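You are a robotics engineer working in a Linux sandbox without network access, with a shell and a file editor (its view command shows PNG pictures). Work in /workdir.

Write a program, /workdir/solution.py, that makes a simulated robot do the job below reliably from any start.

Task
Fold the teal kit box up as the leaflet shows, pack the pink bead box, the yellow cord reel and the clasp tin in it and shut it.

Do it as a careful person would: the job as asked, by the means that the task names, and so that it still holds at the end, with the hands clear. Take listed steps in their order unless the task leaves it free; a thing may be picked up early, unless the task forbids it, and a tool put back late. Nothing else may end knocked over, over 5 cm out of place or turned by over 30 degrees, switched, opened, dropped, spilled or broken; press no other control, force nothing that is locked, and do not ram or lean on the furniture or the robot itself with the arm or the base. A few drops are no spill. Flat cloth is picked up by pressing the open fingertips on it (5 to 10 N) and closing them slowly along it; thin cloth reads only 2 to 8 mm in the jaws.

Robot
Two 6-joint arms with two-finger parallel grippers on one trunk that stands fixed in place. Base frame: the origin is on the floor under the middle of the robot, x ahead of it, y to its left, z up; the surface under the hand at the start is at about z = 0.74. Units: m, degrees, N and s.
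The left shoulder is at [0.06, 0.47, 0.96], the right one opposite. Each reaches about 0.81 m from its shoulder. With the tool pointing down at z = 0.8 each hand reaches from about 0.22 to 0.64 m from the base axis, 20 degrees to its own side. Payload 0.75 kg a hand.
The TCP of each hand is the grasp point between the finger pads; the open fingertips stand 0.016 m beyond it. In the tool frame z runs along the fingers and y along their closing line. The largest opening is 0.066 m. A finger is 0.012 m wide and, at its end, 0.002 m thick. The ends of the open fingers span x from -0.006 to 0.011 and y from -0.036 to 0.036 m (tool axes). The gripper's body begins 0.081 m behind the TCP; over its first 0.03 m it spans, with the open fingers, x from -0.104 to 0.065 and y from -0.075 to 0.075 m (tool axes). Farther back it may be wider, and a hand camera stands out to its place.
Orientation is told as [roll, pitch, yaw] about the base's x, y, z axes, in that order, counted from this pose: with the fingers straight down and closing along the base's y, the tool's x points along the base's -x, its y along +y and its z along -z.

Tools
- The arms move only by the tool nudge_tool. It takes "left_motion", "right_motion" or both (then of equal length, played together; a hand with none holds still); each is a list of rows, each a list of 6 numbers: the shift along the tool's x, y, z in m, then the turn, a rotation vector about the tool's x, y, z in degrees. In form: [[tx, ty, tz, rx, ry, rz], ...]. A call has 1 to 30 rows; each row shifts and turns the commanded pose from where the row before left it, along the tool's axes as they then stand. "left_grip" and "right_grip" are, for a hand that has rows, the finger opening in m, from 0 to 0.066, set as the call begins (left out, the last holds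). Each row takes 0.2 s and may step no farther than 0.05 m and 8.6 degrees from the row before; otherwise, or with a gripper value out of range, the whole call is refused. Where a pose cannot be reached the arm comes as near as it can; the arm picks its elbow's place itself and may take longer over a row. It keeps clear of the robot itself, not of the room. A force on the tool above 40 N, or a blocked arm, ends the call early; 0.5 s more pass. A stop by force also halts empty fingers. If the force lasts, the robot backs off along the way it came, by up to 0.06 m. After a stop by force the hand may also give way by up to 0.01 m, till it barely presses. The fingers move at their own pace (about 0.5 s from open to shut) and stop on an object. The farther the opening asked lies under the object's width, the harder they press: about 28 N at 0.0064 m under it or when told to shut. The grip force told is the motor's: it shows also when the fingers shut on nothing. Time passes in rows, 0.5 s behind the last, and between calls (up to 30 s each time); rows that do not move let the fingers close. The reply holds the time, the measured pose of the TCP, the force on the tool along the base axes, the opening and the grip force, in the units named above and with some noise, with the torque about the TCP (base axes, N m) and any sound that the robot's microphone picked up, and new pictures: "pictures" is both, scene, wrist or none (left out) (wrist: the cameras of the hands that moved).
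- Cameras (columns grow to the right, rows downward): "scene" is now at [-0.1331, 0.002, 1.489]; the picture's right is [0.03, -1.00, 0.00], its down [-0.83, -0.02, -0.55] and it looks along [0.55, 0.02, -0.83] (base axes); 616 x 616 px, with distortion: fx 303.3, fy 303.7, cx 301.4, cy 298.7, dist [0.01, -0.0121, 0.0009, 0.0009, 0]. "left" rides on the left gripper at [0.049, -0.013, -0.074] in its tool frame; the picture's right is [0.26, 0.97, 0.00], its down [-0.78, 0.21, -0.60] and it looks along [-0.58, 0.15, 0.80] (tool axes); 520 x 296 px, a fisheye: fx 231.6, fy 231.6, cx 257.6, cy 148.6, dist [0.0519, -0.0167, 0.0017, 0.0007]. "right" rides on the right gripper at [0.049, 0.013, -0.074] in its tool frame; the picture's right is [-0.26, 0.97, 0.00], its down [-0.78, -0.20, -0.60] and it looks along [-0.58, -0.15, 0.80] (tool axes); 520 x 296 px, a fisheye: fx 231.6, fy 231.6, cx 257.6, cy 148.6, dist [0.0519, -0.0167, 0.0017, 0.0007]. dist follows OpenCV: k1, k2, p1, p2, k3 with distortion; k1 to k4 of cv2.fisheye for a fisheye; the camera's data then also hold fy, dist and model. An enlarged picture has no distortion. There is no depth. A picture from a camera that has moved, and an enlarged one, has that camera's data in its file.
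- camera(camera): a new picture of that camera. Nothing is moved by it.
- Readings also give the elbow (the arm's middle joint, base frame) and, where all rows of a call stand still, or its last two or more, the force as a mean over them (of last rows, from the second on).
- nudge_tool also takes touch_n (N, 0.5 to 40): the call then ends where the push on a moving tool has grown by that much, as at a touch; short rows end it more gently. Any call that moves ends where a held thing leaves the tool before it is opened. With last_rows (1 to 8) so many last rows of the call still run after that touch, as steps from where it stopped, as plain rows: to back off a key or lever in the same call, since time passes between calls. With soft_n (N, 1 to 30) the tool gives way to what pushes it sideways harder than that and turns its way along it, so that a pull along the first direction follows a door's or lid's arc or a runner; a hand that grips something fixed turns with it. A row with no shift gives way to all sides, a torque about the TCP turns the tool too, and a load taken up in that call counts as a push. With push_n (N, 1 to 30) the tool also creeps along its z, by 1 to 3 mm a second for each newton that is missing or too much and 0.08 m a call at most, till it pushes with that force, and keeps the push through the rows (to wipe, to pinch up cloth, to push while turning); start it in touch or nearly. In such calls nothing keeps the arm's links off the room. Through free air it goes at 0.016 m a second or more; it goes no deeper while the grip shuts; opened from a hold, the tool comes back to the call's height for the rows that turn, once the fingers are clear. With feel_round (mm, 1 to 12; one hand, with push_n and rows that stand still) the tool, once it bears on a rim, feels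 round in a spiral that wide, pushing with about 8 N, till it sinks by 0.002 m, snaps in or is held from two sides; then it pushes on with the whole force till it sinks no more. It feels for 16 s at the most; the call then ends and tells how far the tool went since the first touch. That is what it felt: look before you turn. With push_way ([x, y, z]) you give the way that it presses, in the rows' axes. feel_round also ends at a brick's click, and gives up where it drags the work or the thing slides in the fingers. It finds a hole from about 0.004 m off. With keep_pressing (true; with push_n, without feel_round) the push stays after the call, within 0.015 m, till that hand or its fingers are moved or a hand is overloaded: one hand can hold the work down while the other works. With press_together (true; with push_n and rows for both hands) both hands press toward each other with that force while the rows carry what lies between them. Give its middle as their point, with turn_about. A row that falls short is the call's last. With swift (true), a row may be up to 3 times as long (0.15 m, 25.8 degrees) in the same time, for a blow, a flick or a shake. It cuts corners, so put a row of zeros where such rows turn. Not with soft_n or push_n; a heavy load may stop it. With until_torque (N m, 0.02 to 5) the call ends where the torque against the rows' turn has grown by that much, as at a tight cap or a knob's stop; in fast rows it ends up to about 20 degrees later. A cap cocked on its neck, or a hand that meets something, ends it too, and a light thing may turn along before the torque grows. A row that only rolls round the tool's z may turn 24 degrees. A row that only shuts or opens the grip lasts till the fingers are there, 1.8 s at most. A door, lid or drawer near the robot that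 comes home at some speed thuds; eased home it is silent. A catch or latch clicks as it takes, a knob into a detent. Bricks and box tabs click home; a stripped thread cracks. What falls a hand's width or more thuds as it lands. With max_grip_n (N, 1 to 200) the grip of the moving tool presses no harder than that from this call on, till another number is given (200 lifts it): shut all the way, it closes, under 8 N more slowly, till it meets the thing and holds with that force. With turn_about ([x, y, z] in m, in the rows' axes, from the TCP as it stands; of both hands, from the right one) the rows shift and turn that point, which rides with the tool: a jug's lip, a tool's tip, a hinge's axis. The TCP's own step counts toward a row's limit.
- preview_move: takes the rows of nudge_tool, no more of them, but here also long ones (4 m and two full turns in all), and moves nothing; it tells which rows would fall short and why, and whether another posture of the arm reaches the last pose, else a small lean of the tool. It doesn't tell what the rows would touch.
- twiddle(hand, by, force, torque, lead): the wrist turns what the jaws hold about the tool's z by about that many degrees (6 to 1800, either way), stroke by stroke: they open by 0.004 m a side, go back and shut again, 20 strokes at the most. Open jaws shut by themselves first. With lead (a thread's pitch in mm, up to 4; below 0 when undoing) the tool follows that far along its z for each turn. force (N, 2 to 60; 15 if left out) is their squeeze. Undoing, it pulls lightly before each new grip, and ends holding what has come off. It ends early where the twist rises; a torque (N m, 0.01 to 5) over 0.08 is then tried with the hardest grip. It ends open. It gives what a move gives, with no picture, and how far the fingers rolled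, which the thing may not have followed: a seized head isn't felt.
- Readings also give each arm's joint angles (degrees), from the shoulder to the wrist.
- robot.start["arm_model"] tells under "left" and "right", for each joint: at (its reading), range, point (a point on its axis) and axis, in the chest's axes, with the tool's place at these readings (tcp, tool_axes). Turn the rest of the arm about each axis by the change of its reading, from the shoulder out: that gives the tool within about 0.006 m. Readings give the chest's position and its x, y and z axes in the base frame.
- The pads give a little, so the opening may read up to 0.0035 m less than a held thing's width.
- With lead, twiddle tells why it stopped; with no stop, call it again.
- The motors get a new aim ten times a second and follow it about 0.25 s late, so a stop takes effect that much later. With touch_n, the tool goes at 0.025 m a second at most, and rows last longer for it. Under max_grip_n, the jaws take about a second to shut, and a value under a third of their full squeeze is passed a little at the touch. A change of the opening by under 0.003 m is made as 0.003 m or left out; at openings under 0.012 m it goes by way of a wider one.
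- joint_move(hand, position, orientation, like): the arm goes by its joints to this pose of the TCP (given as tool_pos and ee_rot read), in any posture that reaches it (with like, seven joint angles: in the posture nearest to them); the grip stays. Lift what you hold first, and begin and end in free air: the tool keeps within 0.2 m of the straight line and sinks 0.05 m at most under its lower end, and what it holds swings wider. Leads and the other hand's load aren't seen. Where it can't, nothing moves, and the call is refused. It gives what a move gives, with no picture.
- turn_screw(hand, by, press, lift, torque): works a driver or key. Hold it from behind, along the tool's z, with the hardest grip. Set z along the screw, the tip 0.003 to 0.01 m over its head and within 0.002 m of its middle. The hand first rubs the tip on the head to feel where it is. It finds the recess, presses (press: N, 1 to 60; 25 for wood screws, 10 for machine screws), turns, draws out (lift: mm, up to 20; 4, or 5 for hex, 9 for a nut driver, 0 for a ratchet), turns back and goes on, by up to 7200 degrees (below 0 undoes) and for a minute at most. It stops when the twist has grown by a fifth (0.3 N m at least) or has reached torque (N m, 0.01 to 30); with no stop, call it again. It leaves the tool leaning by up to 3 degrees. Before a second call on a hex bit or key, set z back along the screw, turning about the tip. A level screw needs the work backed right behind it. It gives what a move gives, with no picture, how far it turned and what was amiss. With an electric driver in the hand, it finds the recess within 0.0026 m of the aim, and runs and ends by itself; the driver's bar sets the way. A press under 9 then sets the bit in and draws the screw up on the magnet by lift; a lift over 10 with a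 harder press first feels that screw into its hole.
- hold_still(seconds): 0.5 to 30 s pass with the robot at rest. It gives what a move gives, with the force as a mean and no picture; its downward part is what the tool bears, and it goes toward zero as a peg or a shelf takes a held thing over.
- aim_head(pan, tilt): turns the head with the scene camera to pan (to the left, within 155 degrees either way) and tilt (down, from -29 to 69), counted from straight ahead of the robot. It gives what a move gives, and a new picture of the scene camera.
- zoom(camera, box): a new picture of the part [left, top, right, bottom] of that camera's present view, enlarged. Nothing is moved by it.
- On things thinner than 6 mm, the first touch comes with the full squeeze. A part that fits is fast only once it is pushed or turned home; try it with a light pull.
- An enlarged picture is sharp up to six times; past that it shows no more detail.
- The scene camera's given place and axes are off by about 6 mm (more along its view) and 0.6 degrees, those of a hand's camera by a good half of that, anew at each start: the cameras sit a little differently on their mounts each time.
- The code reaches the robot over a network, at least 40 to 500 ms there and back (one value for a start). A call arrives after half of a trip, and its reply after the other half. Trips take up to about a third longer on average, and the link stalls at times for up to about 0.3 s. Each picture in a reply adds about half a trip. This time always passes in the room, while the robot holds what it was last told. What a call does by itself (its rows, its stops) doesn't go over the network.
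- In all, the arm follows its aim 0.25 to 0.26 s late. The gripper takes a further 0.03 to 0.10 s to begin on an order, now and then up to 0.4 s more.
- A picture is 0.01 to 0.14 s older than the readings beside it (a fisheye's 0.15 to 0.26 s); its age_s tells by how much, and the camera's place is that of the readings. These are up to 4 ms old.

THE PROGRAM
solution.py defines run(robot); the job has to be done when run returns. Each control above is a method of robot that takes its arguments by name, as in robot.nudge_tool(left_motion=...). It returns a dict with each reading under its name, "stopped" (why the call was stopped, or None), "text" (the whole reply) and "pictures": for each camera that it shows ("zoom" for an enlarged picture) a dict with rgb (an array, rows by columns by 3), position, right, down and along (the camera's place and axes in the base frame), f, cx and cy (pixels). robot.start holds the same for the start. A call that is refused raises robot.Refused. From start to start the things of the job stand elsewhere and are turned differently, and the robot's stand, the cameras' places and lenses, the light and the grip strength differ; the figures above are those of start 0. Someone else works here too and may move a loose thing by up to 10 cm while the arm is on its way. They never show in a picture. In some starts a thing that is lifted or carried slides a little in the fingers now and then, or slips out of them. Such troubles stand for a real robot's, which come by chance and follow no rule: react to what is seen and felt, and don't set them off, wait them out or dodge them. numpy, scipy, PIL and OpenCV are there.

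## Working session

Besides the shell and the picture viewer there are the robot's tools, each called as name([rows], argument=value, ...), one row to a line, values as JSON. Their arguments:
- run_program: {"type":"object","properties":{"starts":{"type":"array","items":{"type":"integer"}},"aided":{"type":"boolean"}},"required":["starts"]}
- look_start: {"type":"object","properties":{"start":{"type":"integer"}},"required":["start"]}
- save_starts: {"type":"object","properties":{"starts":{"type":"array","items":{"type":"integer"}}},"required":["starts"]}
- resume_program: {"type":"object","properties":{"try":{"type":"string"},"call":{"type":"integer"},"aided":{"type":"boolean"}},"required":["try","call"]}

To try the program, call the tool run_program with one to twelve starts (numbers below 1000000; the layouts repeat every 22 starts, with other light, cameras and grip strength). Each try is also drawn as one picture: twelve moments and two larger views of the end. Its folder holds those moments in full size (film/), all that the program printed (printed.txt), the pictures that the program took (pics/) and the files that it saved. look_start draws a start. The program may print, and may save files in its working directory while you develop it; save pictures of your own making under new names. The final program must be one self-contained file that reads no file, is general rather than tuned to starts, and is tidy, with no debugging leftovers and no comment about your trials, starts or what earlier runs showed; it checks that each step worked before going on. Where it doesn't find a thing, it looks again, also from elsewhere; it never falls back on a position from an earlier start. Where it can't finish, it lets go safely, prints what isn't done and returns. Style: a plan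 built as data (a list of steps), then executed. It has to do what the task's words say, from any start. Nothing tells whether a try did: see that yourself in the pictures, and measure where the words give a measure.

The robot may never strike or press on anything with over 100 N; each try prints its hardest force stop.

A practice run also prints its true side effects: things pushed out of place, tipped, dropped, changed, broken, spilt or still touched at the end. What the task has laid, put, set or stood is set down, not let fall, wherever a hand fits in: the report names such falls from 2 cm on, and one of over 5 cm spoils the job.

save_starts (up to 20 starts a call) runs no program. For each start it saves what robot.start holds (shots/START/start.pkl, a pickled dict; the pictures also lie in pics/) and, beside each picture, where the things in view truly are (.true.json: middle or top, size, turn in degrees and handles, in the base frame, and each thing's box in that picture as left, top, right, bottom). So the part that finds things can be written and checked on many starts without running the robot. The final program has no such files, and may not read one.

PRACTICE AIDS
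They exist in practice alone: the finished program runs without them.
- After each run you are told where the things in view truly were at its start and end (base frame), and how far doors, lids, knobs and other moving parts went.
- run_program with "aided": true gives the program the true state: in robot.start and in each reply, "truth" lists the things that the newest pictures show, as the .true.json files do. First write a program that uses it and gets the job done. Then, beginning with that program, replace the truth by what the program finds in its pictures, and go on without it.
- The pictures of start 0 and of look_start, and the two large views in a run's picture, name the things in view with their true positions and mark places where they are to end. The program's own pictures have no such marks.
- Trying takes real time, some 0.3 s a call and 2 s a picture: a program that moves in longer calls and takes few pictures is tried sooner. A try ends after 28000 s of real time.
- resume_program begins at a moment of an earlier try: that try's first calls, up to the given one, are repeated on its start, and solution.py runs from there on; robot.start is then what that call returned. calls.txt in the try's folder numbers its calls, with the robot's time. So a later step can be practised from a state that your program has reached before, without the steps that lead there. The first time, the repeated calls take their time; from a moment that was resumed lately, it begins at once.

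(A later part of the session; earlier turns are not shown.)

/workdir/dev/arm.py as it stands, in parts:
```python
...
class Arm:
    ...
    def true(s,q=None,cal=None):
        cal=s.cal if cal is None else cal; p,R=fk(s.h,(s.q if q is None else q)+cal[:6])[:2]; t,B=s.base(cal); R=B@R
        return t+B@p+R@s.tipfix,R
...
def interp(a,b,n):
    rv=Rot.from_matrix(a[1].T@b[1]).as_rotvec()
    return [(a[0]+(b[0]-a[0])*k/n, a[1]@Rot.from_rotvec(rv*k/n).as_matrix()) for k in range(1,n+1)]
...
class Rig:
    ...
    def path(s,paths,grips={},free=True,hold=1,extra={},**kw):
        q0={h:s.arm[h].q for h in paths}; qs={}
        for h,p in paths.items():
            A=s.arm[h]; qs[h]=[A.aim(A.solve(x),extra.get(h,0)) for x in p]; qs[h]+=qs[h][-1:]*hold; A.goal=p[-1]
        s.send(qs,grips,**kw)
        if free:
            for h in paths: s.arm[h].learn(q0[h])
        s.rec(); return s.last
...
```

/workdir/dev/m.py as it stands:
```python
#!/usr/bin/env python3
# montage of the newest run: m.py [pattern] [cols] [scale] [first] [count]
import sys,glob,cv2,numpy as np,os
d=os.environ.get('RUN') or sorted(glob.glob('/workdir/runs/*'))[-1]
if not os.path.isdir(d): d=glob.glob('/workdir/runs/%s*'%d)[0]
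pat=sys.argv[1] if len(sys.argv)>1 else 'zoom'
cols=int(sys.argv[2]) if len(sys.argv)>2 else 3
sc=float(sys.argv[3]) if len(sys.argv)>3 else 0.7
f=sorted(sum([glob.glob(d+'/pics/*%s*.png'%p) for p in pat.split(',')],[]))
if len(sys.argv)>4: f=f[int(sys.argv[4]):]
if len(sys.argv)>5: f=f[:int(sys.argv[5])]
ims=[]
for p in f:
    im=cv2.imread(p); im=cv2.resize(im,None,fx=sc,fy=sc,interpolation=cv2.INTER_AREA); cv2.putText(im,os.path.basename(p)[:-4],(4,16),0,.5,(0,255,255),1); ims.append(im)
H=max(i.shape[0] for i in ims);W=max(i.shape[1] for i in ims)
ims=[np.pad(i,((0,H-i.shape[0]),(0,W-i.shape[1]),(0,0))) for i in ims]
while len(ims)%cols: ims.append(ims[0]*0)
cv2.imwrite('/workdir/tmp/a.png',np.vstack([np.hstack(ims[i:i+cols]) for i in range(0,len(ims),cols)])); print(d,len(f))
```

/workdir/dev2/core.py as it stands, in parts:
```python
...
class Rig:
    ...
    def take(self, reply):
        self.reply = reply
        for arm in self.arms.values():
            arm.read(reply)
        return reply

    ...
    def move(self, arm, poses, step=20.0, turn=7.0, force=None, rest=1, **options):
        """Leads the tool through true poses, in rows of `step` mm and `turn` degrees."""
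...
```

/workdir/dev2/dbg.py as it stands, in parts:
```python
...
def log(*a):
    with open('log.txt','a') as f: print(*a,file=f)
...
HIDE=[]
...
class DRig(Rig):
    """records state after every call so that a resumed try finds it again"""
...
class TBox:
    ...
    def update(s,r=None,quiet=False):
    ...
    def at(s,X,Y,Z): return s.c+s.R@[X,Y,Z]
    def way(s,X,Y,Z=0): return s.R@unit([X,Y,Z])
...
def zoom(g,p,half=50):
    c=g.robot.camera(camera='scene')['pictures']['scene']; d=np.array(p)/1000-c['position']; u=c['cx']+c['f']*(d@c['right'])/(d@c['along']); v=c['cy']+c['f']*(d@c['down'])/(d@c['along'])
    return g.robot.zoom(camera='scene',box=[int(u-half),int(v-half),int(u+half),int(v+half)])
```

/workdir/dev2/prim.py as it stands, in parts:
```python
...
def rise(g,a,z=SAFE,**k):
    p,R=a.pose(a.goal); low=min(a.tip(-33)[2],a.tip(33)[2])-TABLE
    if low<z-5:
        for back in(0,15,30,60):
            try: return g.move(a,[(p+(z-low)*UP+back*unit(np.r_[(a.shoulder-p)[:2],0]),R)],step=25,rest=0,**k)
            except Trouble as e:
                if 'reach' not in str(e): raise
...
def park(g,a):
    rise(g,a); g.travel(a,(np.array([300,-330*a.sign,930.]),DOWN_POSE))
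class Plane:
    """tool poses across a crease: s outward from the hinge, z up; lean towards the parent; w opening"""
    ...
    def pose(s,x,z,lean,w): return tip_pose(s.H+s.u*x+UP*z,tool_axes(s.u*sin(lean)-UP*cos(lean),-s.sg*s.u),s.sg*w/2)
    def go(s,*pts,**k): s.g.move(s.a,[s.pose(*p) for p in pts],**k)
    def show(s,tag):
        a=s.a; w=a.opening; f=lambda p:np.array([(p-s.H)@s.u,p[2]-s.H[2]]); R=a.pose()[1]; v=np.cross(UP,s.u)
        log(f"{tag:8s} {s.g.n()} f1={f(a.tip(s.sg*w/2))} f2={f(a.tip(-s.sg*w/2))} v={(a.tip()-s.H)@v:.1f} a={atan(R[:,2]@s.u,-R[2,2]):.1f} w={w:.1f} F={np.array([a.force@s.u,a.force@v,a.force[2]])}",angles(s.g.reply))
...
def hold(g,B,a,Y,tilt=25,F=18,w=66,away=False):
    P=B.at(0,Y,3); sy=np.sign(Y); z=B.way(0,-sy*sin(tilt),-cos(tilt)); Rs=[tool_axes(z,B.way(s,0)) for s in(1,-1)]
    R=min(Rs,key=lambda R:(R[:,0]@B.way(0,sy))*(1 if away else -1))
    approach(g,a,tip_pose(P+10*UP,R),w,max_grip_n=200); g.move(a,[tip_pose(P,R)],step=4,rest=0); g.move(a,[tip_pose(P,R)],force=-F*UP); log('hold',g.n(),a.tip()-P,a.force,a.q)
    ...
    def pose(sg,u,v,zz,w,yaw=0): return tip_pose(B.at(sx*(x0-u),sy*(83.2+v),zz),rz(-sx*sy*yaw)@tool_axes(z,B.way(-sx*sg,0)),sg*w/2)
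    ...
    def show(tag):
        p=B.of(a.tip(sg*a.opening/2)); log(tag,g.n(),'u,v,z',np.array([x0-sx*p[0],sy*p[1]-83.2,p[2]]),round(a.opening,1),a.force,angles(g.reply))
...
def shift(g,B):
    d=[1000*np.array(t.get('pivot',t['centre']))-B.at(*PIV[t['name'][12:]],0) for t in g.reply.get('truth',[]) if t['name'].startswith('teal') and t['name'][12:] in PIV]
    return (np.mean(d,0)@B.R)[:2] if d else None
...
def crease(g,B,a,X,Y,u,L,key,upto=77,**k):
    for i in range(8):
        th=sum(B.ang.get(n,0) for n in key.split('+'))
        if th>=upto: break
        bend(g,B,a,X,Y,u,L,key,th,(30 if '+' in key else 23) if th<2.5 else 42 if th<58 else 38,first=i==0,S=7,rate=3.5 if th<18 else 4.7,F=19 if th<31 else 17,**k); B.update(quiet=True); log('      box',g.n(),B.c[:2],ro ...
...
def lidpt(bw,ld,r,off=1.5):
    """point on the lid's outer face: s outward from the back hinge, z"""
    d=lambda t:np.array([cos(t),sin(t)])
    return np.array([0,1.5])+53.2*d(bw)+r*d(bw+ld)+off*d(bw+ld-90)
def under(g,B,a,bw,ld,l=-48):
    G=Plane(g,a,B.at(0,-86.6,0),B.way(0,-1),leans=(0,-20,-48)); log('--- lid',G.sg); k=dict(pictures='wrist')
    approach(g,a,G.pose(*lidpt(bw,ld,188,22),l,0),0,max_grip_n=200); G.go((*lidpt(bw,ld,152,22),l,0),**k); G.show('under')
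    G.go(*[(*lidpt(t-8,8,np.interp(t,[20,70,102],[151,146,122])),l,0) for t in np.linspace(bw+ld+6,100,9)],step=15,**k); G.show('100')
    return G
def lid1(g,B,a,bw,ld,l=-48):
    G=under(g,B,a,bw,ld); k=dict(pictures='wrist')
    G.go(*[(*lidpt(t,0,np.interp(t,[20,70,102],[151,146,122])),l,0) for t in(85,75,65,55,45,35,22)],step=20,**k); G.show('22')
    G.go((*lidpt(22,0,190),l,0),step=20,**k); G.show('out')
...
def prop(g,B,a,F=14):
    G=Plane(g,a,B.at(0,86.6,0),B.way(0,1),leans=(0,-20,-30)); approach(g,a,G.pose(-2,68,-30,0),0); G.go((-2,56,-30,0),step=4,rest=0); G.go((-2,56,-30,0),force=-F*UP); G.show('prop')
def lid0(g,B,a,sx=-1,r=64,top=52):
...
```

View /workdir/tmp/a.png

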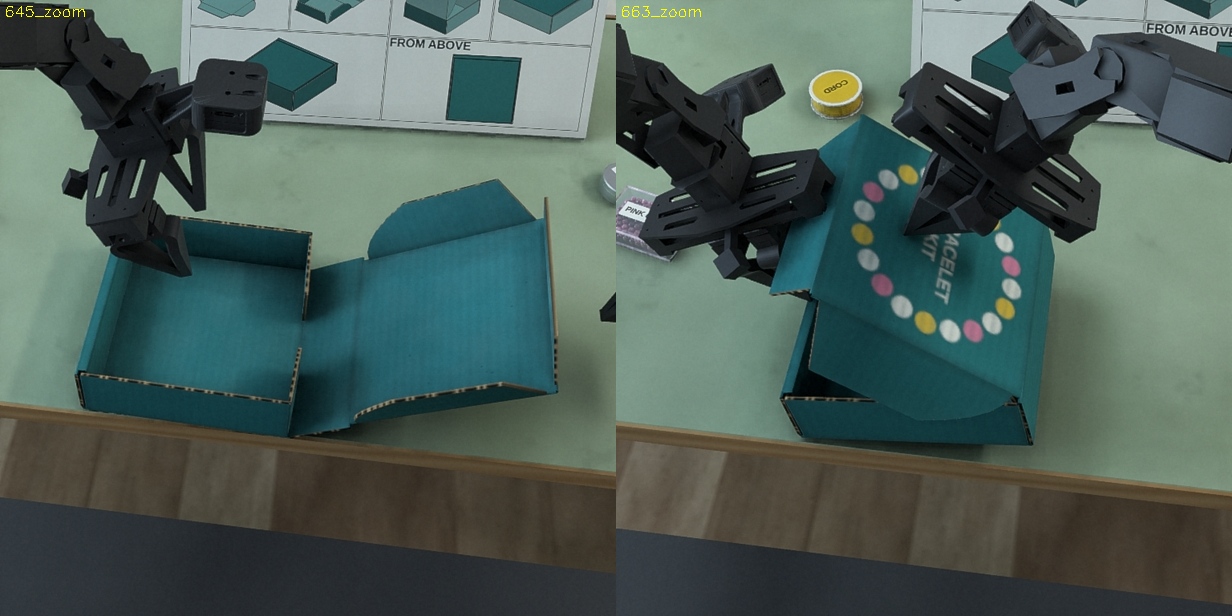

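```bash
cd /workdir
cat >> dev2/prim.py <<'E'
def flappt(ld,f,r,off=1.5):
    """point on the flap's outer face (Y,z) with the back wall upright"""
    d=lambda t:np.array([cos(t),sin(t)]); p=90-ld
    return np.array([-86.6,54.7])+163.2*d(p)+r*d(p-f)+off*d(p-f+90)
def tuck(g,B,a,b,G,f0,r=65):
    k=dict(pictures='both'); T=Plane(g,b,B.at(0,0,0),B.way(0,1),leans=(0,-20,-45)); l=-45
    p,R=b.pose(b.goal); g.move(b,[(p+B.way(0,1)*50+UP*10,R)],rest=0)
    G.go((*lidpt(90,66,r),-35,0),step=8,force=-2*UP,**k); G.show('ld66')
    T.go((*flappt(66,f0,30,20),l,0),**k); T.show('ready')
    for f in np.linspace(f0,106,3): T.go((*flappt(66,f,31,3),l,0),step=5,**k); T.show('f%d'%f); log('   ',shift(g,B))
    for t,q in((71,31),(75,27),(79,20)):
        G.go((*lidpt(90,t,r),-35,0),step=8,force=-2*UP,**k); T.go((*flappt(t,104,q,3),l,0),step=5,**k); T.show('ld%d'%t); log('   ',shift(g,B))
    T.go((100,72,l,0),(140,100,l,0),**k); T.show('away')
    for t,q,F in((84,r,4),(90,r,8),(92,r,15)):
        G.go((*lidpt(90,t,q),-35,0),step=4,force=-F*UP,**k); G.show('ld%d'%t)
    G.go((*lidpt(90,90,r,60),-35,0),step=8,**k); G.show('up')
E
cat > solution.py <<'E'
import sys; sys.path.insert(0,'/workdir/dev2')
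from prim import *
@guard
def run(robot):
    g=DRig(robot); B=TBox(g); a=g.R; HIDE.extend(['ear','side','wall top','inner','front'])
    home=np.array([390,85.])
    crease(g,B,a,-82,-236,(-1,0),44.4,'rlw',upto=85,target=160,home=home,tilt=-4)
    crease(g,B,a,82,-236,(1,0),44.4,'llw',upto=85,target=160,home=home,tilt=-3)
    park(g,a); B.update(); HIDE.append('wing')
    hold(g,B,g.L,10); B.update(); lid0(g,B,a,sx=-1); lid1(g,B,a,11,-1.5); rise(g,g.L); B.update()
    prop(g,B,g.L); G=under(g,B,a,33,-1); k=dict(pictures='both'); l=-48
    G.go(*[(*lidpt(90,t,r),np.interp(t,[20,70],[l,-35]),0) for t,r in((20,110),(30,90),(40,75),(48,65))],step=8,**k); G.show('ld48')
    tuck(g,B,a,g.L,G,72); park(g,a); park(g,g.L); g.take(robot.hold_still(seconds=20)); B.update()
    zoom(g,B.at(0,0,60),80)
E
```

```text
(no output)
```

resume_program(try="057_start8", call=557, aided=true)

```text
start 8: the program ran to its end; ended at 1278 s after 111 calls; force stops 0; side effects: none; picture: runs/058_start8/film.png
truly, at the start (base frame, m): teal kit box middle [0.446, 0.062, 0.741], turned 180.0 degrees; pink bead box middle [0.488, 0.357, 0.75], turned -105.0 degrees; teal kit box inside top [0.446, 0.06, 0.743], turned 180.0 degrees; yellow cord reel middle [0.666, 0.228, 0.75], turned 134.0 degrees; clasp tin middle [0.611, -0.292, 0.749], turned 34.0 degrees; teal kit box right lid wing middle [0.344, -0.163, 0.741], turned to 0.0 degrees (shut 90.0, open 0.0); teal kit box right back ear middle [0.333, -0.051, 0.741], turned to 0.0 degrees (shut 90.0, open 0.0); teal kit box lid middle [0.446, -0.16, 0.741], turned to 0.0 degrees (shut 90.0, open 0.0); teal kit box back wall middle [0.446, -0.052, 0.741], turned to -0.0 degrees (shut 90.0, open 0.0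); teal kit box right front ear middle [0.333, 0.174, 0.741], turned to -0.0 degrees (shut 90.0, open 0.0); teal kit box wall top middle [0.446, 0.205, 0.741], turned to -0.0 degrees (shut 90.0, open 0.0); teal kit box inner wall middle [0.446, 0.234, 0.741], turned to -0.0 degrees (shut 90.0, open 0.0); teal kit box front wall middle [0.446, 0.175, 0.741], turned to -0.0 degrees (shut 90.0, open 0.0); teal kit box lid flap middle [0.446, -0.263, 0.741], turned to 0.0 degrees (shut 90.0, open 0.0); teal kit box right side middle [0.333, 0.062, 0.741], turned to -0.0 degrees (shut 90.0, open 0.0); teal kit box left lid wing middle [0.549, -0.163, 0.741], turned to 0.0 degrees (shut 90.0, open 0.0)
truly, at the end (base frame, m): teal kit box middle [0.385, 0.086, 0.741], turned 178.0 degrees; pink bead box middle [0.488, 0.357, 0.75], turned -105.0 degrees; teal kit box inside top [0.385, 0.084, 0.743], turned 178.0 degrees; yellow cord reel middle [0.666, 0.228, 0.75], turned 134.0 degrees; clasp tin middle [0.611, -0.292, 0.749], turned 34.0 degrees; teal kit box wall top middle [0.388, 0.169, 0.795], turned to 83.0 degrees (shut 90.0, open 0.0); teal kit box front wall middle [0.388, 0.172, 0.768], turned to 89.5 degrees (shut 90.0, open 0.0); teal kit box inner wall middle [0.388, 0.165, 0.769], turned to 96.2 degrees (shut 90.0, open 0.0); teal kit box lid flap middle [0.388, 0.161, 0.771], turned to 86.9 degrees (shut 90.0, open 0.0); teal kit box right side middle [0.299, 0.088, 0.768], turned to 90.0 degrees (shut 90.0, open 0.0); teal kit box right lid wing middle [0.303, 0.084, 0.773], turned to 88.1 degrees (shut 90.0, open 0.0); teal kit box lid middle [0.385, 0.078, 0.794], turned to 92.9 degrees (shut 90.0, open 0.0); teal kit box left lid wing middle [0.468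, 0.079, 0.773], turned to 88.5 degrees (shut 90.0, open 0.0); teal kit box left side middle [0.472, 0.083, 0.768], turned to 89.7 degrees (shut 90.0, open 0.0); teal kit box right back ear middle [0.326, 0.004, 0.768], turned to 89.5 degrees (shut 90.0, open 0.0); teal kit box back wall middle [0.383, -0.002, 0.768], turned to 87.6 degrees (shut 90.0, open 0.0)
truly, parts that move: teal kit box right lid wing turns from 90 (shut) to 0 (open) degrees: 0 at the start, 0 to 159.4 on the way, 88.1 at the end; teal kit box right back ear turns from 90 (shut) to 0 (open) degrees: 0 at the start, 0 to 90 on the way, 89.5 at the end; teal kit box lid turns from 90 (shut) to 0 (open) degrees: 0 at the start, -3.4 to 94.4 on the way, 92.9 at the end; teal kit box back wall turns from 90 (shut) to 0 (open) degrees: -0 at the start, -0.4 to 90.5 on the way, 87.6 at the end; teal kit box right front ear turns from 90 (shut) to 0 (open) degrees: -0 at the start, -0 to 89.6 on the way, 89.6 at the end; teal kit box wall top turns from 90 (shut) to 0 (open) degrees: -0 at the start, -0 to 83 on the way, 83 at the end; teal kit box inner wall turns from 90 (shut) to 0 (open) degrees: -0 at the start, -0 to 96.4 on the way, 96.2 at the end; teal kit box front wall turns from 90 (shut) to 0 (open) degrees: -0 at the start, -0 to 89.5 on the way, 89.5 at the end
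```

```bash
cd /workdir && dev/l | cut -c1-190; python3 dev/m.py zoom 1 1
```

```text
resumed /workdir/runs/057_start8/st.pkl
box #2 [392.3  92.1] -1.3 4 fw=89.5 iw=96.3 llw=68.4 ls=89.4 lf=71.8 rbe=86.9 rfe=89.6 rlw=70.6 rs=90.2 wt=82.8
rlw   #13 th0=71 x1=-44 lean 38: th=159 w=14.6 (plan 18.0) f1=-38.0 N=21 S=0 21/2 8/-0 15/-3 10/-5 10/-6 11/-7 10/-7 10/-7 -2/-6 rest=88
      box #22 [396.1  89.6] -0.8
llw   #35 th0=68 x1=-43 lean 38: th=160 w=14.5 (plan 17.5) f1=-40.4 N=21 S=0 21/2 15/1 8/-0 11/-0 9/-0 9/-1 13/-1 8/-1 -1/-1 rest=89
      box #44 [388.8  84.5] -1.5
box #47 [388.9  84.4] -1.6 4 llw=88.8 lf=71.6 rlw=88
hold #53 [-0.  -0.4 -0.5] [ 2.7 -2.7 14.5] [ 40.8  38.   98.1  37.3  33.6 -80.1]
box #54 [389.   84.4] -1.5 5 lf=71.6
--- lid0
{1: np.float64(153.38338378876534), -1: np.float64(33.23578983393164)}
grip #59 [ -82.3 -203.3   27.1] 2.3 [-1.8 -1.8  0.3] lf=71.6
t10 #60 [ -83.3 -199.3   42.8] 2.4 [ 2.   0.9 -6. ] bw=9.6 l=-3.4 lf=71.6
t30 #61 [ -83.2 -179.5   76.3] 2.4 [-1.1 -2.9 -4.8] bw=25.9 lf=71.6
t52 #62 [ -82.4 -145.7  103.6] 2.3 [-2.7 -7.8 -1.5] bw=45.2 lf=71.6
back #63 [ -83.  -184.4   68.5] 2.3 [ 1.9  3.8 -0.5] bw=18.5 l=4.9 lf=71.6
open #64 [ -82.9 -186.6   67.9] 26.3 [-1.7 -3.5  0.9] bw=11.2 lf=71.6
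up #65 [ -83.1 -187.2  116. ] 26.3 [-0.9 -1.8 -1.6] bw=11.2 lf=71.6
--- lid 1
under    #70 f1=[206.1  14.8] f2=[206.1  14.8] v=1.1 a=-47.8 w=0.0 F=[ 1.6 -2.9  1.7] lf=71.6
100      #71 f1=[-22.4 178.3] f2=[-22.4 178.3] v=1.1 a=-48.0 w=0.0 F=[ 3.3 -2.9 -0.3] bw=90.4 l=10.4 lf=71.5
22       #72 f1=[188.9  78.5] f2=[188.9  78.5] v=2.2 a=-48.1 w=0.0 F=[-0.8  0.8  1.1] bw=32.9 lf=71.5
out      #73 f1=[225.2  91.2] f2=[225.2  91.2] v=2.6 a=-48.2 w=0.0 F=[-2.2  3.3 -1.6] bw=32.9 lf=71.5
box #75 [387.5  86.1] -1.4 4 lf=71.5
prop     #81 f1=[-0.8 53.5] f2=[-0.8 53.5] v=1.4 a=-29.4 w=0.0 F=[-2.3 -3.4 15.4] lf=71.5
--- lid 1
under    #85 f1=[186.2  91.5] f2=[186.2  91.5] v=-1.4 a=-47.8 w=0.0 F=[ 1.7 -3.1  1.6] lf=71.5
100      #86 f1=[-21.1 176.3] f2=[-21.1 176.3] v=-0.9 a=-47.9 w=0.0 F=[ 3.6 -3.9  0.3] bw=90.5 l=7.6 lf=71.5
ld48     #87 f1=[-47.1 103. ] f2=[-47.1 103. ] v=0.3 a=-41.1 w=0.0 F=[ 3.5 -2.9  2.9] bw=90.5 l=43.6 lf=71.4
ld66     #89 f1=[-57.4  83.4] f2=[-57.4  83.4] v=-0.2 a=-35.1 w=0.0 F=[ 4.2 -2.2  3.2] bw=90.5 l=63.7 lf=71.3
ready    #90 f1=[ 99.5 109.8] f2=[ 99.5 109.8] v=-0.7 a=-44.7 w=0.0 F=[-1.  -3.1 -2. ] bw=90.5 l=64.2 lf=71.3
f72      #91 f1=[86.  98.6] f2=[86.  98.6] v=1.1 a=-44.6 w=0.0 F=[1.2 2.8 0.7] bw=90.5 l=64.4 lf=72
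    [-0.6  1.1]
f89      #92 f1=[79.6 92.8] f2=[79.6 92.8] v=0.5 a=-44.5 w=0.0 F=[2.7 2.4 1.6] bw=90.4 l=64.7 lf=87.2
    [-0.6  1.1]
f106     #93 f1=[71.7 89.4] f2=[71.7 89.4] v=-0.5 a=-44.8 w=0.0 F=[3.3 2.3 1.9] bw=90.4 l=64.9 lf=103.2
    [-0.6  1.3]
ld71     #95 f1=[74.6 76.3] f2=[74.6 76.3] v=-1.2 a=-44.8 w=0.0 F=[ 0.4 -0.9  1.8] bw=89.7 l=71.9 lf=101
    [-0.3  1.3]
ld75     #97 f1=[76.6 68.7] f2=[76.6 68.7] v=-1.2 a=-44.7 w=0.0 F=[ 1.3 -0.1  2.2] bw=88.2 l=77.7 lf=94.6
    [-0.9  0.5]
ld79     #99 f1=[77.2 64.8] f2=[77.2 64.8] v=-1.2 a=-44.8 w=0.0 F=[ 0.5 -1.9  1.5] bw=88.6 l=80.2 lf=94.8
    [-0.6  0.5]
away     #100 f1=[141.4  97.1] f2=[141.4  97.1] v=-0.6 a=-44.8 w=0.0 F=[-1.2 -2.9 -1.5] bw=88.7 l=80.2 lf=94.8
ld84     #101 f1=[-63.1  61.8] f2=[-63.1  61.8] v=0.1 a=-34.8 w=0.0 F=[ 3.4 -2.4  3.1] bw=87.3 l=88.2 lf=90.5
ld90     #102 f1=[-62.   54.2] f2=[-62.   54.2] v=-1.2 a=-34.2 w=0.0 F=[ 5.  -3.8  7.7] bw=87.9 l=94.4 lf=85.4
ld92     #103 f1=[-63.3  54.2] f2=[-63.3  54.2] v=-1.0 a=-34.4 w=0.0 F=[ 0.8 -0.4 15.1] bw=89.6 l=92.8 lf=87.3
up       #104 f1=[-65.2 113.5] f2=[-65.2 113.5] v=-1.6 a=-34.7 w=0.0 F=[-0.3 -0.2 -2.8] bw=87.6 l=92.9 lf=86.9
box #110 [385.4  85.6] -1.7 5 bw=87.6 l=92.9 lf=86.9
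/workdir/runs/058_start8 1
```

View /workdir/tmp/a.png

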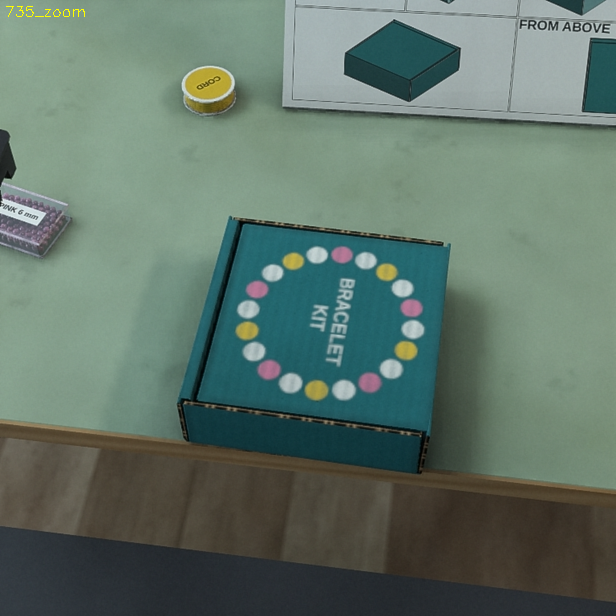

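```bash
cd /workdir
for r in 041 043 047 049; do echo "== $r"; tail -n +3 runs/${r}_start8/solution.py; done; dev/l 041 | cut -c1-170 | head -40; dev/l 043 | cut -c1-150 | head -40
```

```text
== 041
@guard
def run(robot):
    g=DRig(robot); B=TBox(g); a=g.L
    crease(g,B,a,0,139.5,(0,1),57.7,'iw+wt',upto=13)
    for X,key in((-86.6,"rs"),(86.6,"ls")):
        crease(g,B,a,X,50,(np.sign(X),0),53.2,key,target=160,home=np.array([395,85]))
    park(g,g.L); hold(g,B,g.R,-110); B.update()
    for sx in(1,-1): ear(g,B,g.L,sx,1,side=88); B.update()
    park(g,g.R); hold(g,B,g.L,120,tilt=15); B.update()
    for sx in(1,-1): ear(g,B,g.R,sx,-1,side=86); B.update()
== 043
@guard
def run(robot):
    g=DRig(robot); B=TBox(g); a=g.L
    for sx in(1,-1): ear(g,B,g.L,sx,1,side=81); B.update()
    park(g,g.R); hold(g,B,g.L,120,tilt=15); B.update()
    for sx in(1,-1): ear(g,B,g.R,sx,-1,side=81); B.update()
    park(g,g.L); hold(g,B,g.R,-45,tilt=25,w=0,away=True); B.update()
    front(g,B,g.L); park(g,g.L); B.update(); zoom(g,B.at(0,40,30),60)
== 047
@guard
def run(robot):
    g=DRig(robot); B=TBox(g); a=g.L; HIDE.append('back ear')
    rise(g,g.R); B.update(); brace(g,B,g.R,-1,B.ang['rs']); B.update()
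    front1(g,B,g.L); B.update(); front2(g,B,g.L); park(g,g.L); B.update(); zoom(g,B.at(0,40,30),60)
== 049
@guard
def run(robot):
    g=DRig(robot); B=TBox(g); a=g.L; HIDE.append('back ear')
    front3(g,B,g.L); park(g,g.L); B.update(); zoom(g,B.at(0,40,30),60)
resumed /workdir/runs/040_start8/st.pkl
box #2 [399.4  85.6] -3.0 5 
iw+wt #7 th0=0 x1=-4 lean 30: th=37 w=59.8 (plan 58.3) f1=-2.1 N=19 S=5 19/0 14/-0 14/-0 -2/-0 rest=6
      box #11 [399.6  85.5] -3.0
iw+wt #16 th0=6 x1=-4 lean 42: th=54 w=57.4 (plan 56.9) f1=-2.1 N=22 S=4 22/0 8/-0 10/-1 -2/-1 rest=17
      box #20 [400.1  84.6] -3.0
rs    #28 th0=0 x1=-8 lean 23: th=28 w=58.0 (plan 57.6) f1=-6.7 N=15 S=6 15/1 15/1 13/1 -2/2 rest=8
      box #32 [398.   86.4] -3.5
rs    #37 th0=8 x1=-8 lean 42: th=53 w=53.0 (plan 54.5) f1=-5.5 N=26 S=8 26/-0 10/-1 10/-3 -2/-3 rest=24
      box #41 [400.8  84.8] -3.3
rs    #46 th0=24 x1=-12 lean 42: th=74 w=48.1 (plan 48.9) f1=-9.4 N=18 S=7 18/0 14/-1 12/-4 -2/-3 rest=37
      box #50 [404.   84.2] -3.3
rs    #61 th0=37 x1=-18 lean 42: th=124 w=10.9 (plan 14.0) f1=-15.3 N=21 S=0 21/-4 10/-4 11/-8 10/-10 9/-11 9/-11 -1/-10 rest=68
      box #68 [404.6  82.6] -3.0
      lean 15 w=50.5 (51.0) th=84 f1=-37.7 N=14 S=0 [1.5 1.7]
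      lean 28 w=39.5 (43.5) th=106 f1=-37.5 N=23 S=0 [1.5 1.7]
      lean 38 w=34.2 (38.8) th=118 f1=-37.5 N=19 S=0 [1.7 1.5]
      lean 38 w=28.2 (31.2) th=124 f1=-37.4 N=21 S=0 [3.8 1. ]
      lean 38 w=21.4 (23.6) th=136 f1=-36.2 N=20 S=0 [4.6 0.4]
      lean 38 w=16.6 (16.0) th=141 f1=-37.8 N=23 S=12 [ 8.1 -1. ]
rs    #79 th0=68 x1=-40 lean 38: th=141 w=16.6 (plan 16.0) f1=-37.8 N=23 S=12 23/-8 8/-11 6/-14 5/-15 5/-15 5/-15 -2/-14 rest=79
      box #86 [409.2  82.8] -3.3
      lean 15 w=50.9 (53.8) th=94 f1=-47.9 N=18 S=0 [2.6 2.8]
      lean 28 w=44.6 (48.6) th=110 f1=-47.7 N=20 S=0 [2.7 2.6]
      lean 38 w=44.3 (47.4) th=116 f1=-48.4 N=18 S=0 [3.3 2. ]
      lean 38 w=35.0 (38.3) th=126 f1=-47.5 N=19 S=0 [4.1 2. ]
      lean 38 w=26.3 (29.2) th=140 f1=-46.7 N=21 S=3 [5.3 1.1]
      lean 38 w=21.8 (20.1) th=144 f1=-48.9 N=19 S=8 [10.1 -0.6]
rs    #97 th0=79 x1=-49 lean 38: th=144 w=21.8 (plan 20.1) f1=-48.9 N=19 S=8 19/-10 10/-11 9/-14 9/-15 9/-15 -1/-13 rest=83
      box #103 [408.4  83.6] -3.0
ls    #111 th0=0 x1=-8 lean 23: th=29 w=60.7 (plan 57.6) f1=-11.1 N=14 S=5 14/-2 18/-2 -2/-2 rest=9
      box #114 [406.4  83.6] -2.3
ls    #120 th0=9 x1=-8 lean 42: th=57 w=55.3 (plan 54.3) f1=-10.1 N=14 S=6 14/-1 14/-2 14/-2 -2/-3 rest=27
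      box #124 [392.4  86.4] -0.3
ls    #129 th0=27 x1=-13 lean 42: th=82 w=47.9 (plan 47.5) f1=-16.0 N=20 S=6 20/-3 15/-3 7/-2 -2/-2 rest=41
      box #133 [390.2  87.2] 0.0
ls    #142 th0=41 x1=-20 lean 42: th=132 w=14.6 (plan 15.6) f1=-19.6 N=15 S=1 15/-1 14/-1 13/-1 12/-2 15/-2 14/-2 -2/-2 rest=70
      box #149 [388.4  87.6] 0.3
      lean 15 w=49.2 (51.5) th=91 f1=-46.0 N=18 S=0 [-6.2  2.6]
      lean 28 w=42.0 (44.5) th=109 f1=-45.8 N=18 S=0 [-5.6  2.6]
resumed /workdir/runs/042_start8/st.pkl
box #2 [386.5  88.9] 0.6 6 iw=12.5 ls=80.8 rbe=-3.2 rfe=-3.1 rs=82
--- ear 1 1
t95 #5 u,v,z [69.8 11.6 13.5] 29.6 [-3.   2.5  1.3] iw=12.5 lfe=95.8 ls=81.1 rbe=-3.2 rfe=-3 rs=82 wt=4.6
t120 #7 u,v,z [ 36.1 -14.   37. ] 53.6 [-3.6  2.3  0.5] iw=12.5 lfe=116.9 ls=75.3 rbe=-3.2 rs=82 wt=4.6
w15 #10 u,v,z [ 12.9 -35.2  37.8] 13.4 [-4.   2.5  0.8] iw=12.5 lfe=166.8 ls=81.2 rbe=-3.2 rs=82 wt=4.6
up #14 u,v,z [46.8  9.  99.6] 53.6 [ 0.3 -0.2 -2.7] iw=12.5 lfe=88.1 ls=79.5 rbe=-3.2 rs=82 wt=4.6
box #15 [386.6  88.8] 0.5 6 iw=12.5 lfe=88.1 ls=79.5 rbe=-3.2 rs=82 wt=4.6
--- ear -1 1
t95 #19 u,v,z [68.8 12.1 13.9] 29.5 [-1.7  2.   1.6] iw=12.5 lfe=88.1 ls=79.5 rbe=-3.2 rfe=91.4 rs=83 wt=4.6
t120 #21 u,v,z [ 34.2 -13.6  37.7] 53.6 [-2.   2.7  0.6] iw=12.5 lfe=88.1 ls=79.5 rbe=-3.2 rfe=113.4 rs=78.1 wt=4.6
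w15 #24 u,v,z [ 12.1 -34.4  36.3] 13.6 [0.6 1.6 0.4] iw=12.5 lfe=88.1 ls=79.5 rbe=-3.2 rfe=164.4 rs=86.4 wt=4.6
up #28 u,v,z [44.2  7.6 98.8] 54.0 [-0.8 -1.  -4.4] iw=12.5 ls=79.5 rbe=-3.2 rfe=86.6 rs=82.9 wt=4.6
box #29 [386.6  88.8] 0.5 6 iw=12.5 ls=79.5 rbe=-3.2 rfe=86.6 rs=82.9 wt=4.6
hold #36 [ 0.1  1.5 -1.4] [ 4.8 -4.4 15.1] [ 32.4  30.  111.7  24.   33.1 -76.3]
box #37 [384.8  86.8] 0.7 5 iw=12.5 lfe=88 ls=79.5 rbe=-3.2 rfe=86.5 rs=82.9 wt=4.6
--- ear 1 -1
t95 #41 u,v,z [70.5 14.4 11.6] 30.0 [-4.6 -5.3  1.3] iw=12.5 lbe=94.3 lfe=88 ls=81.6 rbe=-3.2 rfe=86.5 wt=4.6
t120 #43 u,v,z [ 36.2 -12.   35.8] 54.0 [-5.1 -5.2  1.1] iw=12.5 lbe=115.6 lfe=88 ls=73.4 rfe=86.5 rs=82.8 wt=4.6
w15 #46 u,v,z [ 13.5 -32.9  35.4] 14.4 [-5.7 -6.6  2.1] iw=12.5 lbe=165 lfe=88 ls=82.4 rbe=-3.2 rfe=86.5 rs=82.8 wt=4.6
up #50 u,v,z [46.6  9.3 98.3] 53.9 [ 0.1 -0.8 -2.4] iw=12.5 lbe=87.7 lfe=88 ls=80.9 rfe=86.5 rs=82.8 wt=4.6
box #51 [384.3  87.6] 0.6 6 iw=12.5 lbe=87.7 lfe=88 ls=80.9 rfe=86.5 rs=82.8 wt=4.6
--- ear -1 -1
t95 #55 u,v,z [70.4 12.4 12.8] 29.9 [-1.2 -4.6  2.1] iw=12.5 lbe=87.7 lfe=88 rbe=97.6 rfe=86.5 rs=83.9 wt=4.6
t120 #57 u,v,z [ 35.4 -12.7  37.3] 54.0 [-2.  -4.6  0.7] iw=12.5 lbe=87.7 lfe=88 ls=80.9 rbe=115.7 rfe=86.5 rs=71.8 wt=4.7
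w15 #60 u,v,z [ 14.  -33.9  37. ] 14.6 [-2.4 -4.6  1.8] iw=12.5 lbe=87.7 lfe=88 ls=80.8 rbe=164.5 rfe=86.5 rs=84.8 wt=4.7
up #64 u,v,z [44.9  9.4 98. ] 54.2 [ 0.2 -1.3 -2.2] iw=12.5 lbe=87.7 lfe=88 ls=80.8 rbe=87.5 rfe=86.5 rs=81.9 wt=4.7
box #65 [383.8  88. ] 0.7 5 iw=12.5 lbe=87.7 lfe=88 ls=80.8 rbe=87.5 rfe=86.5 rs=81.9 wt=4.7
hold #72 [2.3 1.9 2.8] [ 3.   6.1 17.5] [ 53.   52.7  68.6  20.9  40.7 124.9]
box #73 [383.9  91. ] 0.7 6 lbe=87.7 lfe=88 ls=80.8 rbe=87.4 rfe=86.4 rs=81.9
--- front -1
down     #76 f1=[119.2   3.5] f2=[119.2   3.5] v=0.7 a=-38.1 w=0.0 F=[0.5 1.3 2.6] iw=12.5 lbe=87.6 lfe=88 ls=80.8 rbe=87.4 rfe=86.4 rs=81.9 wt=4.7
60       #77 f1=[82.6 56.6] f2=[82.6 56.6] v=2.8 a=-37.7 w=0.0 F=[ 1.7  1.  -3. ] fw=19.3 iw=25.4 lbe=87.6 lfe=88 ls=80.8 rbe=87.4 rfe=86.4 rs=81.9 wt
90       #78 f1=[-40.8  64.5] f2=[ 2.4 30.2] v=0.3 a=-38.4 w=55.1 F=[0.8 2.4 6. ] fw=90.9 iw=50.9 lbe=87.6 lfe=94 ls=80.8 rbe=87.4 rfe=93.6 rs=81.7 wt
psi115   #79 f1=[-36.1  51. ] f2=[ 2.7 32.4] v=-1.1 a=-25.6 w=43.0 F=[4.1 2.4 9.4] fw=91.2 iw=76.5 lbe=87.6 lfe=95.3 ls=81.1 rbe=87.4 rfe=96.8 rs=81.7
    > stopped in row 3 (left hand): the held thing left the tool; the commanded pose is now the measured one
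psi140   #81 f1=[-33.1  43.1] f2=[-0.6 36.7] v=-5.1 a=-11.2 w=33.2 F=[1.3 2.1 3.2] fw=90.4 iw=97.7 lbe=87.6 lfe=91.7 ls=82.9 rbe=87.4 rfe=91.7 rs=83 w
psi162   #82 f1=[-27.8  39.6] f2=[-4.  38.9] v=-4.9 a=-1.7 w=23.8 F=[2.4 4.7 9.9] fw=89.2 iw=110.3 lbe=87.4 lfe=89.5 ls=84.2 rbe=87.2 rfe=89.5 rs=84.2
psi180   #83 f1=[-23.9  38.6] f2=[-4.6 37.9] v=-5.3 a=-1.8 w=19.4 F=[-1.6  1.3 19.3] fw=89.5 iw=116.2 lbe=87.4 lfe=89.5 ls=85.1 rbe=87.2 rfe=89.5 rs=8
shut     #84 f1=[-19.6  37.7] f2=[-4.7 37.2] v=-5.7 a=-1.7 w=14.9 F=[ 0.5  3.  13. ] fw=90.1 iw=123.2 lbe=87.4 lfe=89.7 ls=86.4 rbe=87.2 rfe=89.7 rs=8
```

```bash
cd /workdir && python3 - <<'E'
import json,glob,numpy as np,pickle,cv2
ims=[]
for s in range(22):
    T={}
    for f in glob.glob(f'shots/{s}/pics/*.true.json'):
        for t in json.load(open(f))['things']: T[t['name']]=t
    o=f'{s:2d} '
    for n in('teal kit box','pink bead box','yellow cord reel','clasp tin','leaflet'):
        t=T.get(n); o+=(f"{n[:4]}({t['centre'][0]*1000:.0f},{t['centre'][1]*1000:.0f},{t.get('yaw',0):.0f}) " if t else n[:4]+'(-) ')
    st=pickle.load(open(f'shots/{s}/start.pkl','rb'))
    print(o,T['teal kit box']['foot_top_z'][0],[n for n in T if not n.startswith(('teal','pink','yell','clasp','leaf'))],st['head pan, tilt'],np.round(st['pictures']['scene']['position'],3))
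    if s in(0,1,5,11,14,19): ims.append(cv2.resize(cv2.imread(f'shots/{s}/pics/000_scene.png'),(500,500),interpolation=cv2.INTER_AREA))
cv2.imwrite('tmp/a.png',np.vstack([np.hstack(ims[:3]),np.hstack(ims[3:])]))
E
cat tmp/cal2.py | head -40; grep -n "offline_cal" -A22 dev/arm.py | head -60; cat runs/058_start8/pics/735_zoom.json; sed -n 1,30p runs/007_start8/solution.py
```

```text
 0 teal(422,70,150) pink(323,322,-119) yell(531,311,-78) clas(506,-431,104) leaf(-)  0.74 [] [1.6, 56.3] [-0.133  0.002  1.489]
 1 teal(351,-28,-12) pink(333,405,-164) yell(632,269,-134) clas(389,-368,93) leaf(-)  0.74 [] [1.5, 54.6] [-0.131  0.002  1.491]
 2 teal(380,95,177) pink(360,435,171) yell(619,251,124) clas(365,-405,-60) leaf(-)  0.74 [] [1.1, 54.8] [-1.310e-01  1.000e-03  1.491e+00]
 3 teal(427,72,160) pink(340,351,-2) yell(490,353,-31) clas(387,-326,-109) leaf(-)  0.74 [] [-5.5, 59.7] [-0.137 -0.007  1.485]
 4 teal(429,93,157) pink(539,351,62) yell(405,453,139) clas(463,-356,-74) leaf(-)  0.74 [] [7.1, 49.3] [-0.126  0.01   1.499]
 5 teal(446,-91,-174) pink(437,188,10) yell(560,310,-118) clas(508,-548,82) leaf(-)  0.74 [] [-7.1, 55.4] [-0.133 -0.009  1.49 ]
 6 teal(462,85,-170) pink(641,409,170) yell(652,222,30) clas(500,-320,111) leaf(-)  0.74 [] [-5.0, 42.8] [-0.12  -0.008  1.508]
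 7 teal(493,36,-179) pink(445,300,83) yell(688,299,67) clas(388,-459,-107) leaf(-)  0.74 [] [-6.3, 49.8] [-0.126 -0.009  1.498]
 8 teal(446,62,180) pink(488,357,-105) yell(666,228,134) clas(611,-292,34) leaf(-)  0.74 [] [7.9, 48.5] [-0.126  0.011  1.5  ]
 9 teal(358,136,160) pink(442,380,-107) yell(628,377,67) clas(415,-223,-19) leaf(-)  0.74 [] [3.6, 52.0] [-0.128  0.005  1.495]
10 teal(410,66,-175) pink(426,381,130) yell(558,289,93) clas(536,-460,-173) leaf(-)  0.74 [] [-5.6, 45.5] [-0.122 -0.008  1.504]
11 teal(420,0,-169) pink(443,270,-97) yell(578,316,95) clas(495,-449,-79) leaf(-)  0.74 [] [-1.4, 64.5] [-0.143 -0.002  1.479]
12 teal(396,-41,175) pink(558,284,-122) yell(307,268,-45) clas(390,-469,48) leaf(-)  0.74 [] [-7.2, 57.8] [-0.135 -0.009  1.487]
13 teal(414,115,174) pink(323,427,-92) yell(602,328,-23) clas(599,-318,-133) leaf(-)  0.74 [] [13.1, 52.7] [-0.131  0.018  1.494]
14 teal(460,3,-176) pink(471,276,37) yell(478,402,-57) clas(425,-452,-38) leaf(-)  0.74 [] [-0.4, 52.6] [-1.290e-01 -1.000e-03  1.494e+00]
15 teal(404,73,163) pink(309,324,124) yell(504,325,-174) clas(445,-310,-90) leaf(-)  0.74 [] [8.5, 62.0] [-0.141  0.01   1.482]
16 teal(452,176,165) pink(551,524,-66) yell(632,421,-39) clas(382,-336,10) leaf(-)  0.74 [] [5.1, 55.7] [-0.133  0.007  1.49 ]
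17 teal(412,-98,175) pink(556,135,0) yell(486,297,177) clas(529,-469,-178) leaf(-)  0.74 [] [-4.0, 59.7] [-0.137 -0.005  1.485]
18 teal(399,90,-163) pink(335,373,21) yell(504,323,177) clas(455,-309,-66) leaf(-)  0.74 [] [7.3, 60.7] [-0.139  0.009  1.484]
19 teal(316,27,148) pink(469,272,26) yell(544,190,179) clas(366,-345,-89) leaf(-)  0.74 [] [-8.7, 56.2] [-0.134 -0.011  1.489]
20 teal(459,112,179) pink(312,377,144) yell(618,348,151) clas(494,-376,155) leaf(-)  0.74 [] [8.3, 50.5] [-0.128  0.012  1.497]
21 teal(459,131,169) pink(506,445,88) yell(371,412,-104) clas(588,-313,153) leaf(-)  0.74 [] [3.6, 55.3] [-0.132  0.005  1.49 ]
import sys; sys.path.insert(0,'/workdir/dev')
from vis import *
np.set_printoptions(precision=2)
def grav(h,q):
    # gravity torque of links with nominal masses
    def U(q):
        p,R,E,W=fk(h,q); S=np.array([0,0,.96])
        return 9.81*(0.8*(0.3*.96+.7*E[2])+0.85*(E[2]+W[2])/2+0.7*(W+0.1*R[:,2]-0.015*R[:,0])[2])
    return np.array([(U(q+np.eye(6)[i]*.01)-U(q))/np.radians(.01) for i in range(6)])
for st in (8,14):
  out=pickle.load(open(f'tmp/cal{st}.pkl','rb'))
  for h in('left','right'):
    O=[o for o in out if o[0]==h]; rows=[]
    for _,r,cmd,tp,good,D,uv in O:
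        p=np.array(r[h+'_tool_pos']); R=rpy2R(r[h+'_ee_rot']); q=ik(h,p,R); c=r['pictures'][h]
        if good<.8: continue
        rows.append((q,ik(h,*cmd)-q,grav(h,q),R.T@(c['position']-p),R.T@camR(c),tp))
    print(st,h,len(rows),'cam',rows[0][3]*1000, 'lag range',np.array([r[1] for r in rows]).min(0),np.array([r[1] for r in rows]).max(0))
    def res(x,use):
        x=x*use; e=[]
        for q,lag,g,cp,cR,tp in rows:
            dq=x[:6]+x[18:24]*g/np.array([1,6,3,.5,.5,1])+x[24:30]*np.sign(g)
            p,R=fk(h,q+dq)[:2]; S=np.array([.06,-.47*SG[h],.96]); B=Rot.from_rotvec(x[15:18],degrees=True).as_matrix()
            p=S+B@(p-S)+x[12:15]/1000; R=B@R
            P=p+R@(cp+x[6:9]/1000); Q=R@Rot.from_rotvec(x[9:12],degrees=True).as_matrix()@cR
            off=-cR.T@cp
            e.append(np.r_[((P+Q@off)-(tp[0]+tp[1]@off))*1000,Rot.from_matrix(Q@tp[1].T).as_rotvec(degrees=True)*3])
        return np.array(e)
    for name,sets in (('joint',[0]),('j+cam',[0,1]),('j+cam+base',[0,1,2]),('j+cam+flex',[0,1,3]),('j+cam+base+flex',[0,1,2,3]),('all',[0,1,2,3,4])):
        use=np.zeros(30)
        for k in sets: use[k*6:k*6+6]=1
        o=least_squares(lambda x:np.r_[res(x,use).ravel(),x*.1],np.zeros(30),loss='soft_l1',f_scale=1)
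        e=res(o.x,use); print('  %-16s'%name,np.median(abs(e),0)*1.48/[1,1,1,3,3,3],*([o.x[k*6:k*6+6] for k in sets] if name in('j+cam','j+cam+base+flex') else []))
102:def offline_cal(st,h):
103-    out=[o for o in pickle.load(open(f'/workdir/tmp/cal{st}.pkl','rb')) if o[0]==h and o[4]>.8]; rows=[]
104-    for _,r,cmd,tp,good,D,uv in out:
105-        A=Arm(h,r); p,R=A.pose_read; c=r['pictures'][h]; rows.append((A.q,R.T@(c['position']-p),R.T@camR(c),tp))
106-    def res(x):
107-        e=[]
108-        for q,cp,cR,tp in rows:
109-            p,R=A.true(q,x); P=p+R@(cp+x[6:9]/1000); Q=R@Rot.from_rotvec(x[9:12],degrees=True).as_matrix()@cR; off=-cR.T@cp
110-            e.append(np.r_[((P+Q@off)-(tp[0]+tp[1]@off))*1000,Rot.from_matrix(Q@tp[1].T).as_rotvec(degrees=True)*3])
111-        return np.r_[np.ravel(e),x*np.r_[[.2]*6,[.3]*3,[2]*3,[.1]*3,[1]*3]]
112-    return least_squares(res,np.zeros(18),loss='soft_l1').x
113-KP=np.array([2.7,5.5,3.5,.35,1.,.35])
114-def wrench_offset(A,F,off):
115-    R=A.true()[1]; w=np.r_[F,np.cross(R@off,F)]; return jac(A.h,A.q).T@w/KP
116-class Box:
117-    def __init__(s,r):
118-        T={t['name']:t for t in r['truth']}; t=T['teal kit box']; s.c=np.array([*t['centre'][:2],.74]); s.R=rot([0,0,1],t['yaw']-180)
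119-    def __call__(s,X,Y,Z): return s.c+s.R@np.array([X,Y,Z])/1000
120-def setup8(b):
121-    if b.hist: return
122-    cal=pickle.load(open('/workdir/tmp/c8.pkl','rb'))
123-    for h in SG: b.arm[h].cal=cal[h]
124-    b.arm['right'].tipfix=np.array([0.0003,0.0008,-0.001]); b.arm['left'].tipfix=np.array([0.0012,0.002,0.001])
{"position": [-0.1255, 0.0113, 1.4998], "right": [0.1383, -0.9904, 0.0], "down": [-0.7414, -0.1035, -0.663], "along": [0.6567, 0.0917, -0.7486], "f": 1148.6, "cx": 313.6, "cy": 207.2, "age_s": 0.03}import sys; sys.path.insert(0,'/workdir/dev')
from lib import *
def run(robot):
    b=Bot(robot)
    C,yaw,_=boxpose(robot.start); C=np.array(C)
    home={'left':([0.33,0.42,1.0],R0),'right':([0.33,-0.42,1.0],R0)}
    b.go(**home,lg=0.066)
    pics=[]
    for dx in (-0.07,0.07):
        for dy in (0.12,-0.07,-0.26):
            z=b.zoom(C+[dx,dy,0],50); pics.append(z['pictures']['zoom'])
    z=b.zoom(C+[0,-.07,0],110); pics.append(z['pictures']['zoom'])
    pickle.dump((pics,robot.start['truth']),open('zooms.pkl','wb'))
    rng=np.random.default_rng(0); data=[]
    for h in ('left','right'):
        s=SG[h]; n=0
        while n<24:
            P=np.array([rng.uniform(.3,.5),-s*rng.uniform(-.08,.2),rng.uniform(.8,.9)])
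            R=rot([1,0,0],s*rng.uniform(-5,40))@rot([0,1,0],rng.uniform(-25,15))@rot([0,0,1],s*rng.uniform(-20,130))@R0
            q=ik(h,P,R)
            if q is None or q[1]>62 or q[2]<25 or q[4]<20 or abs(q[5])>165: continue
            n+=1
            r=b.go(**{h:(P,R)},hold=1)
            r=b.go(**{h:(P,R)},pictures='wrist')
            data.append((h,b.cmd[h],r))
        b.go(**{h:home[h]})
    pickle.dump(data,open('cal.pkl','wb'))
    log(time.time()-b.t0)
```

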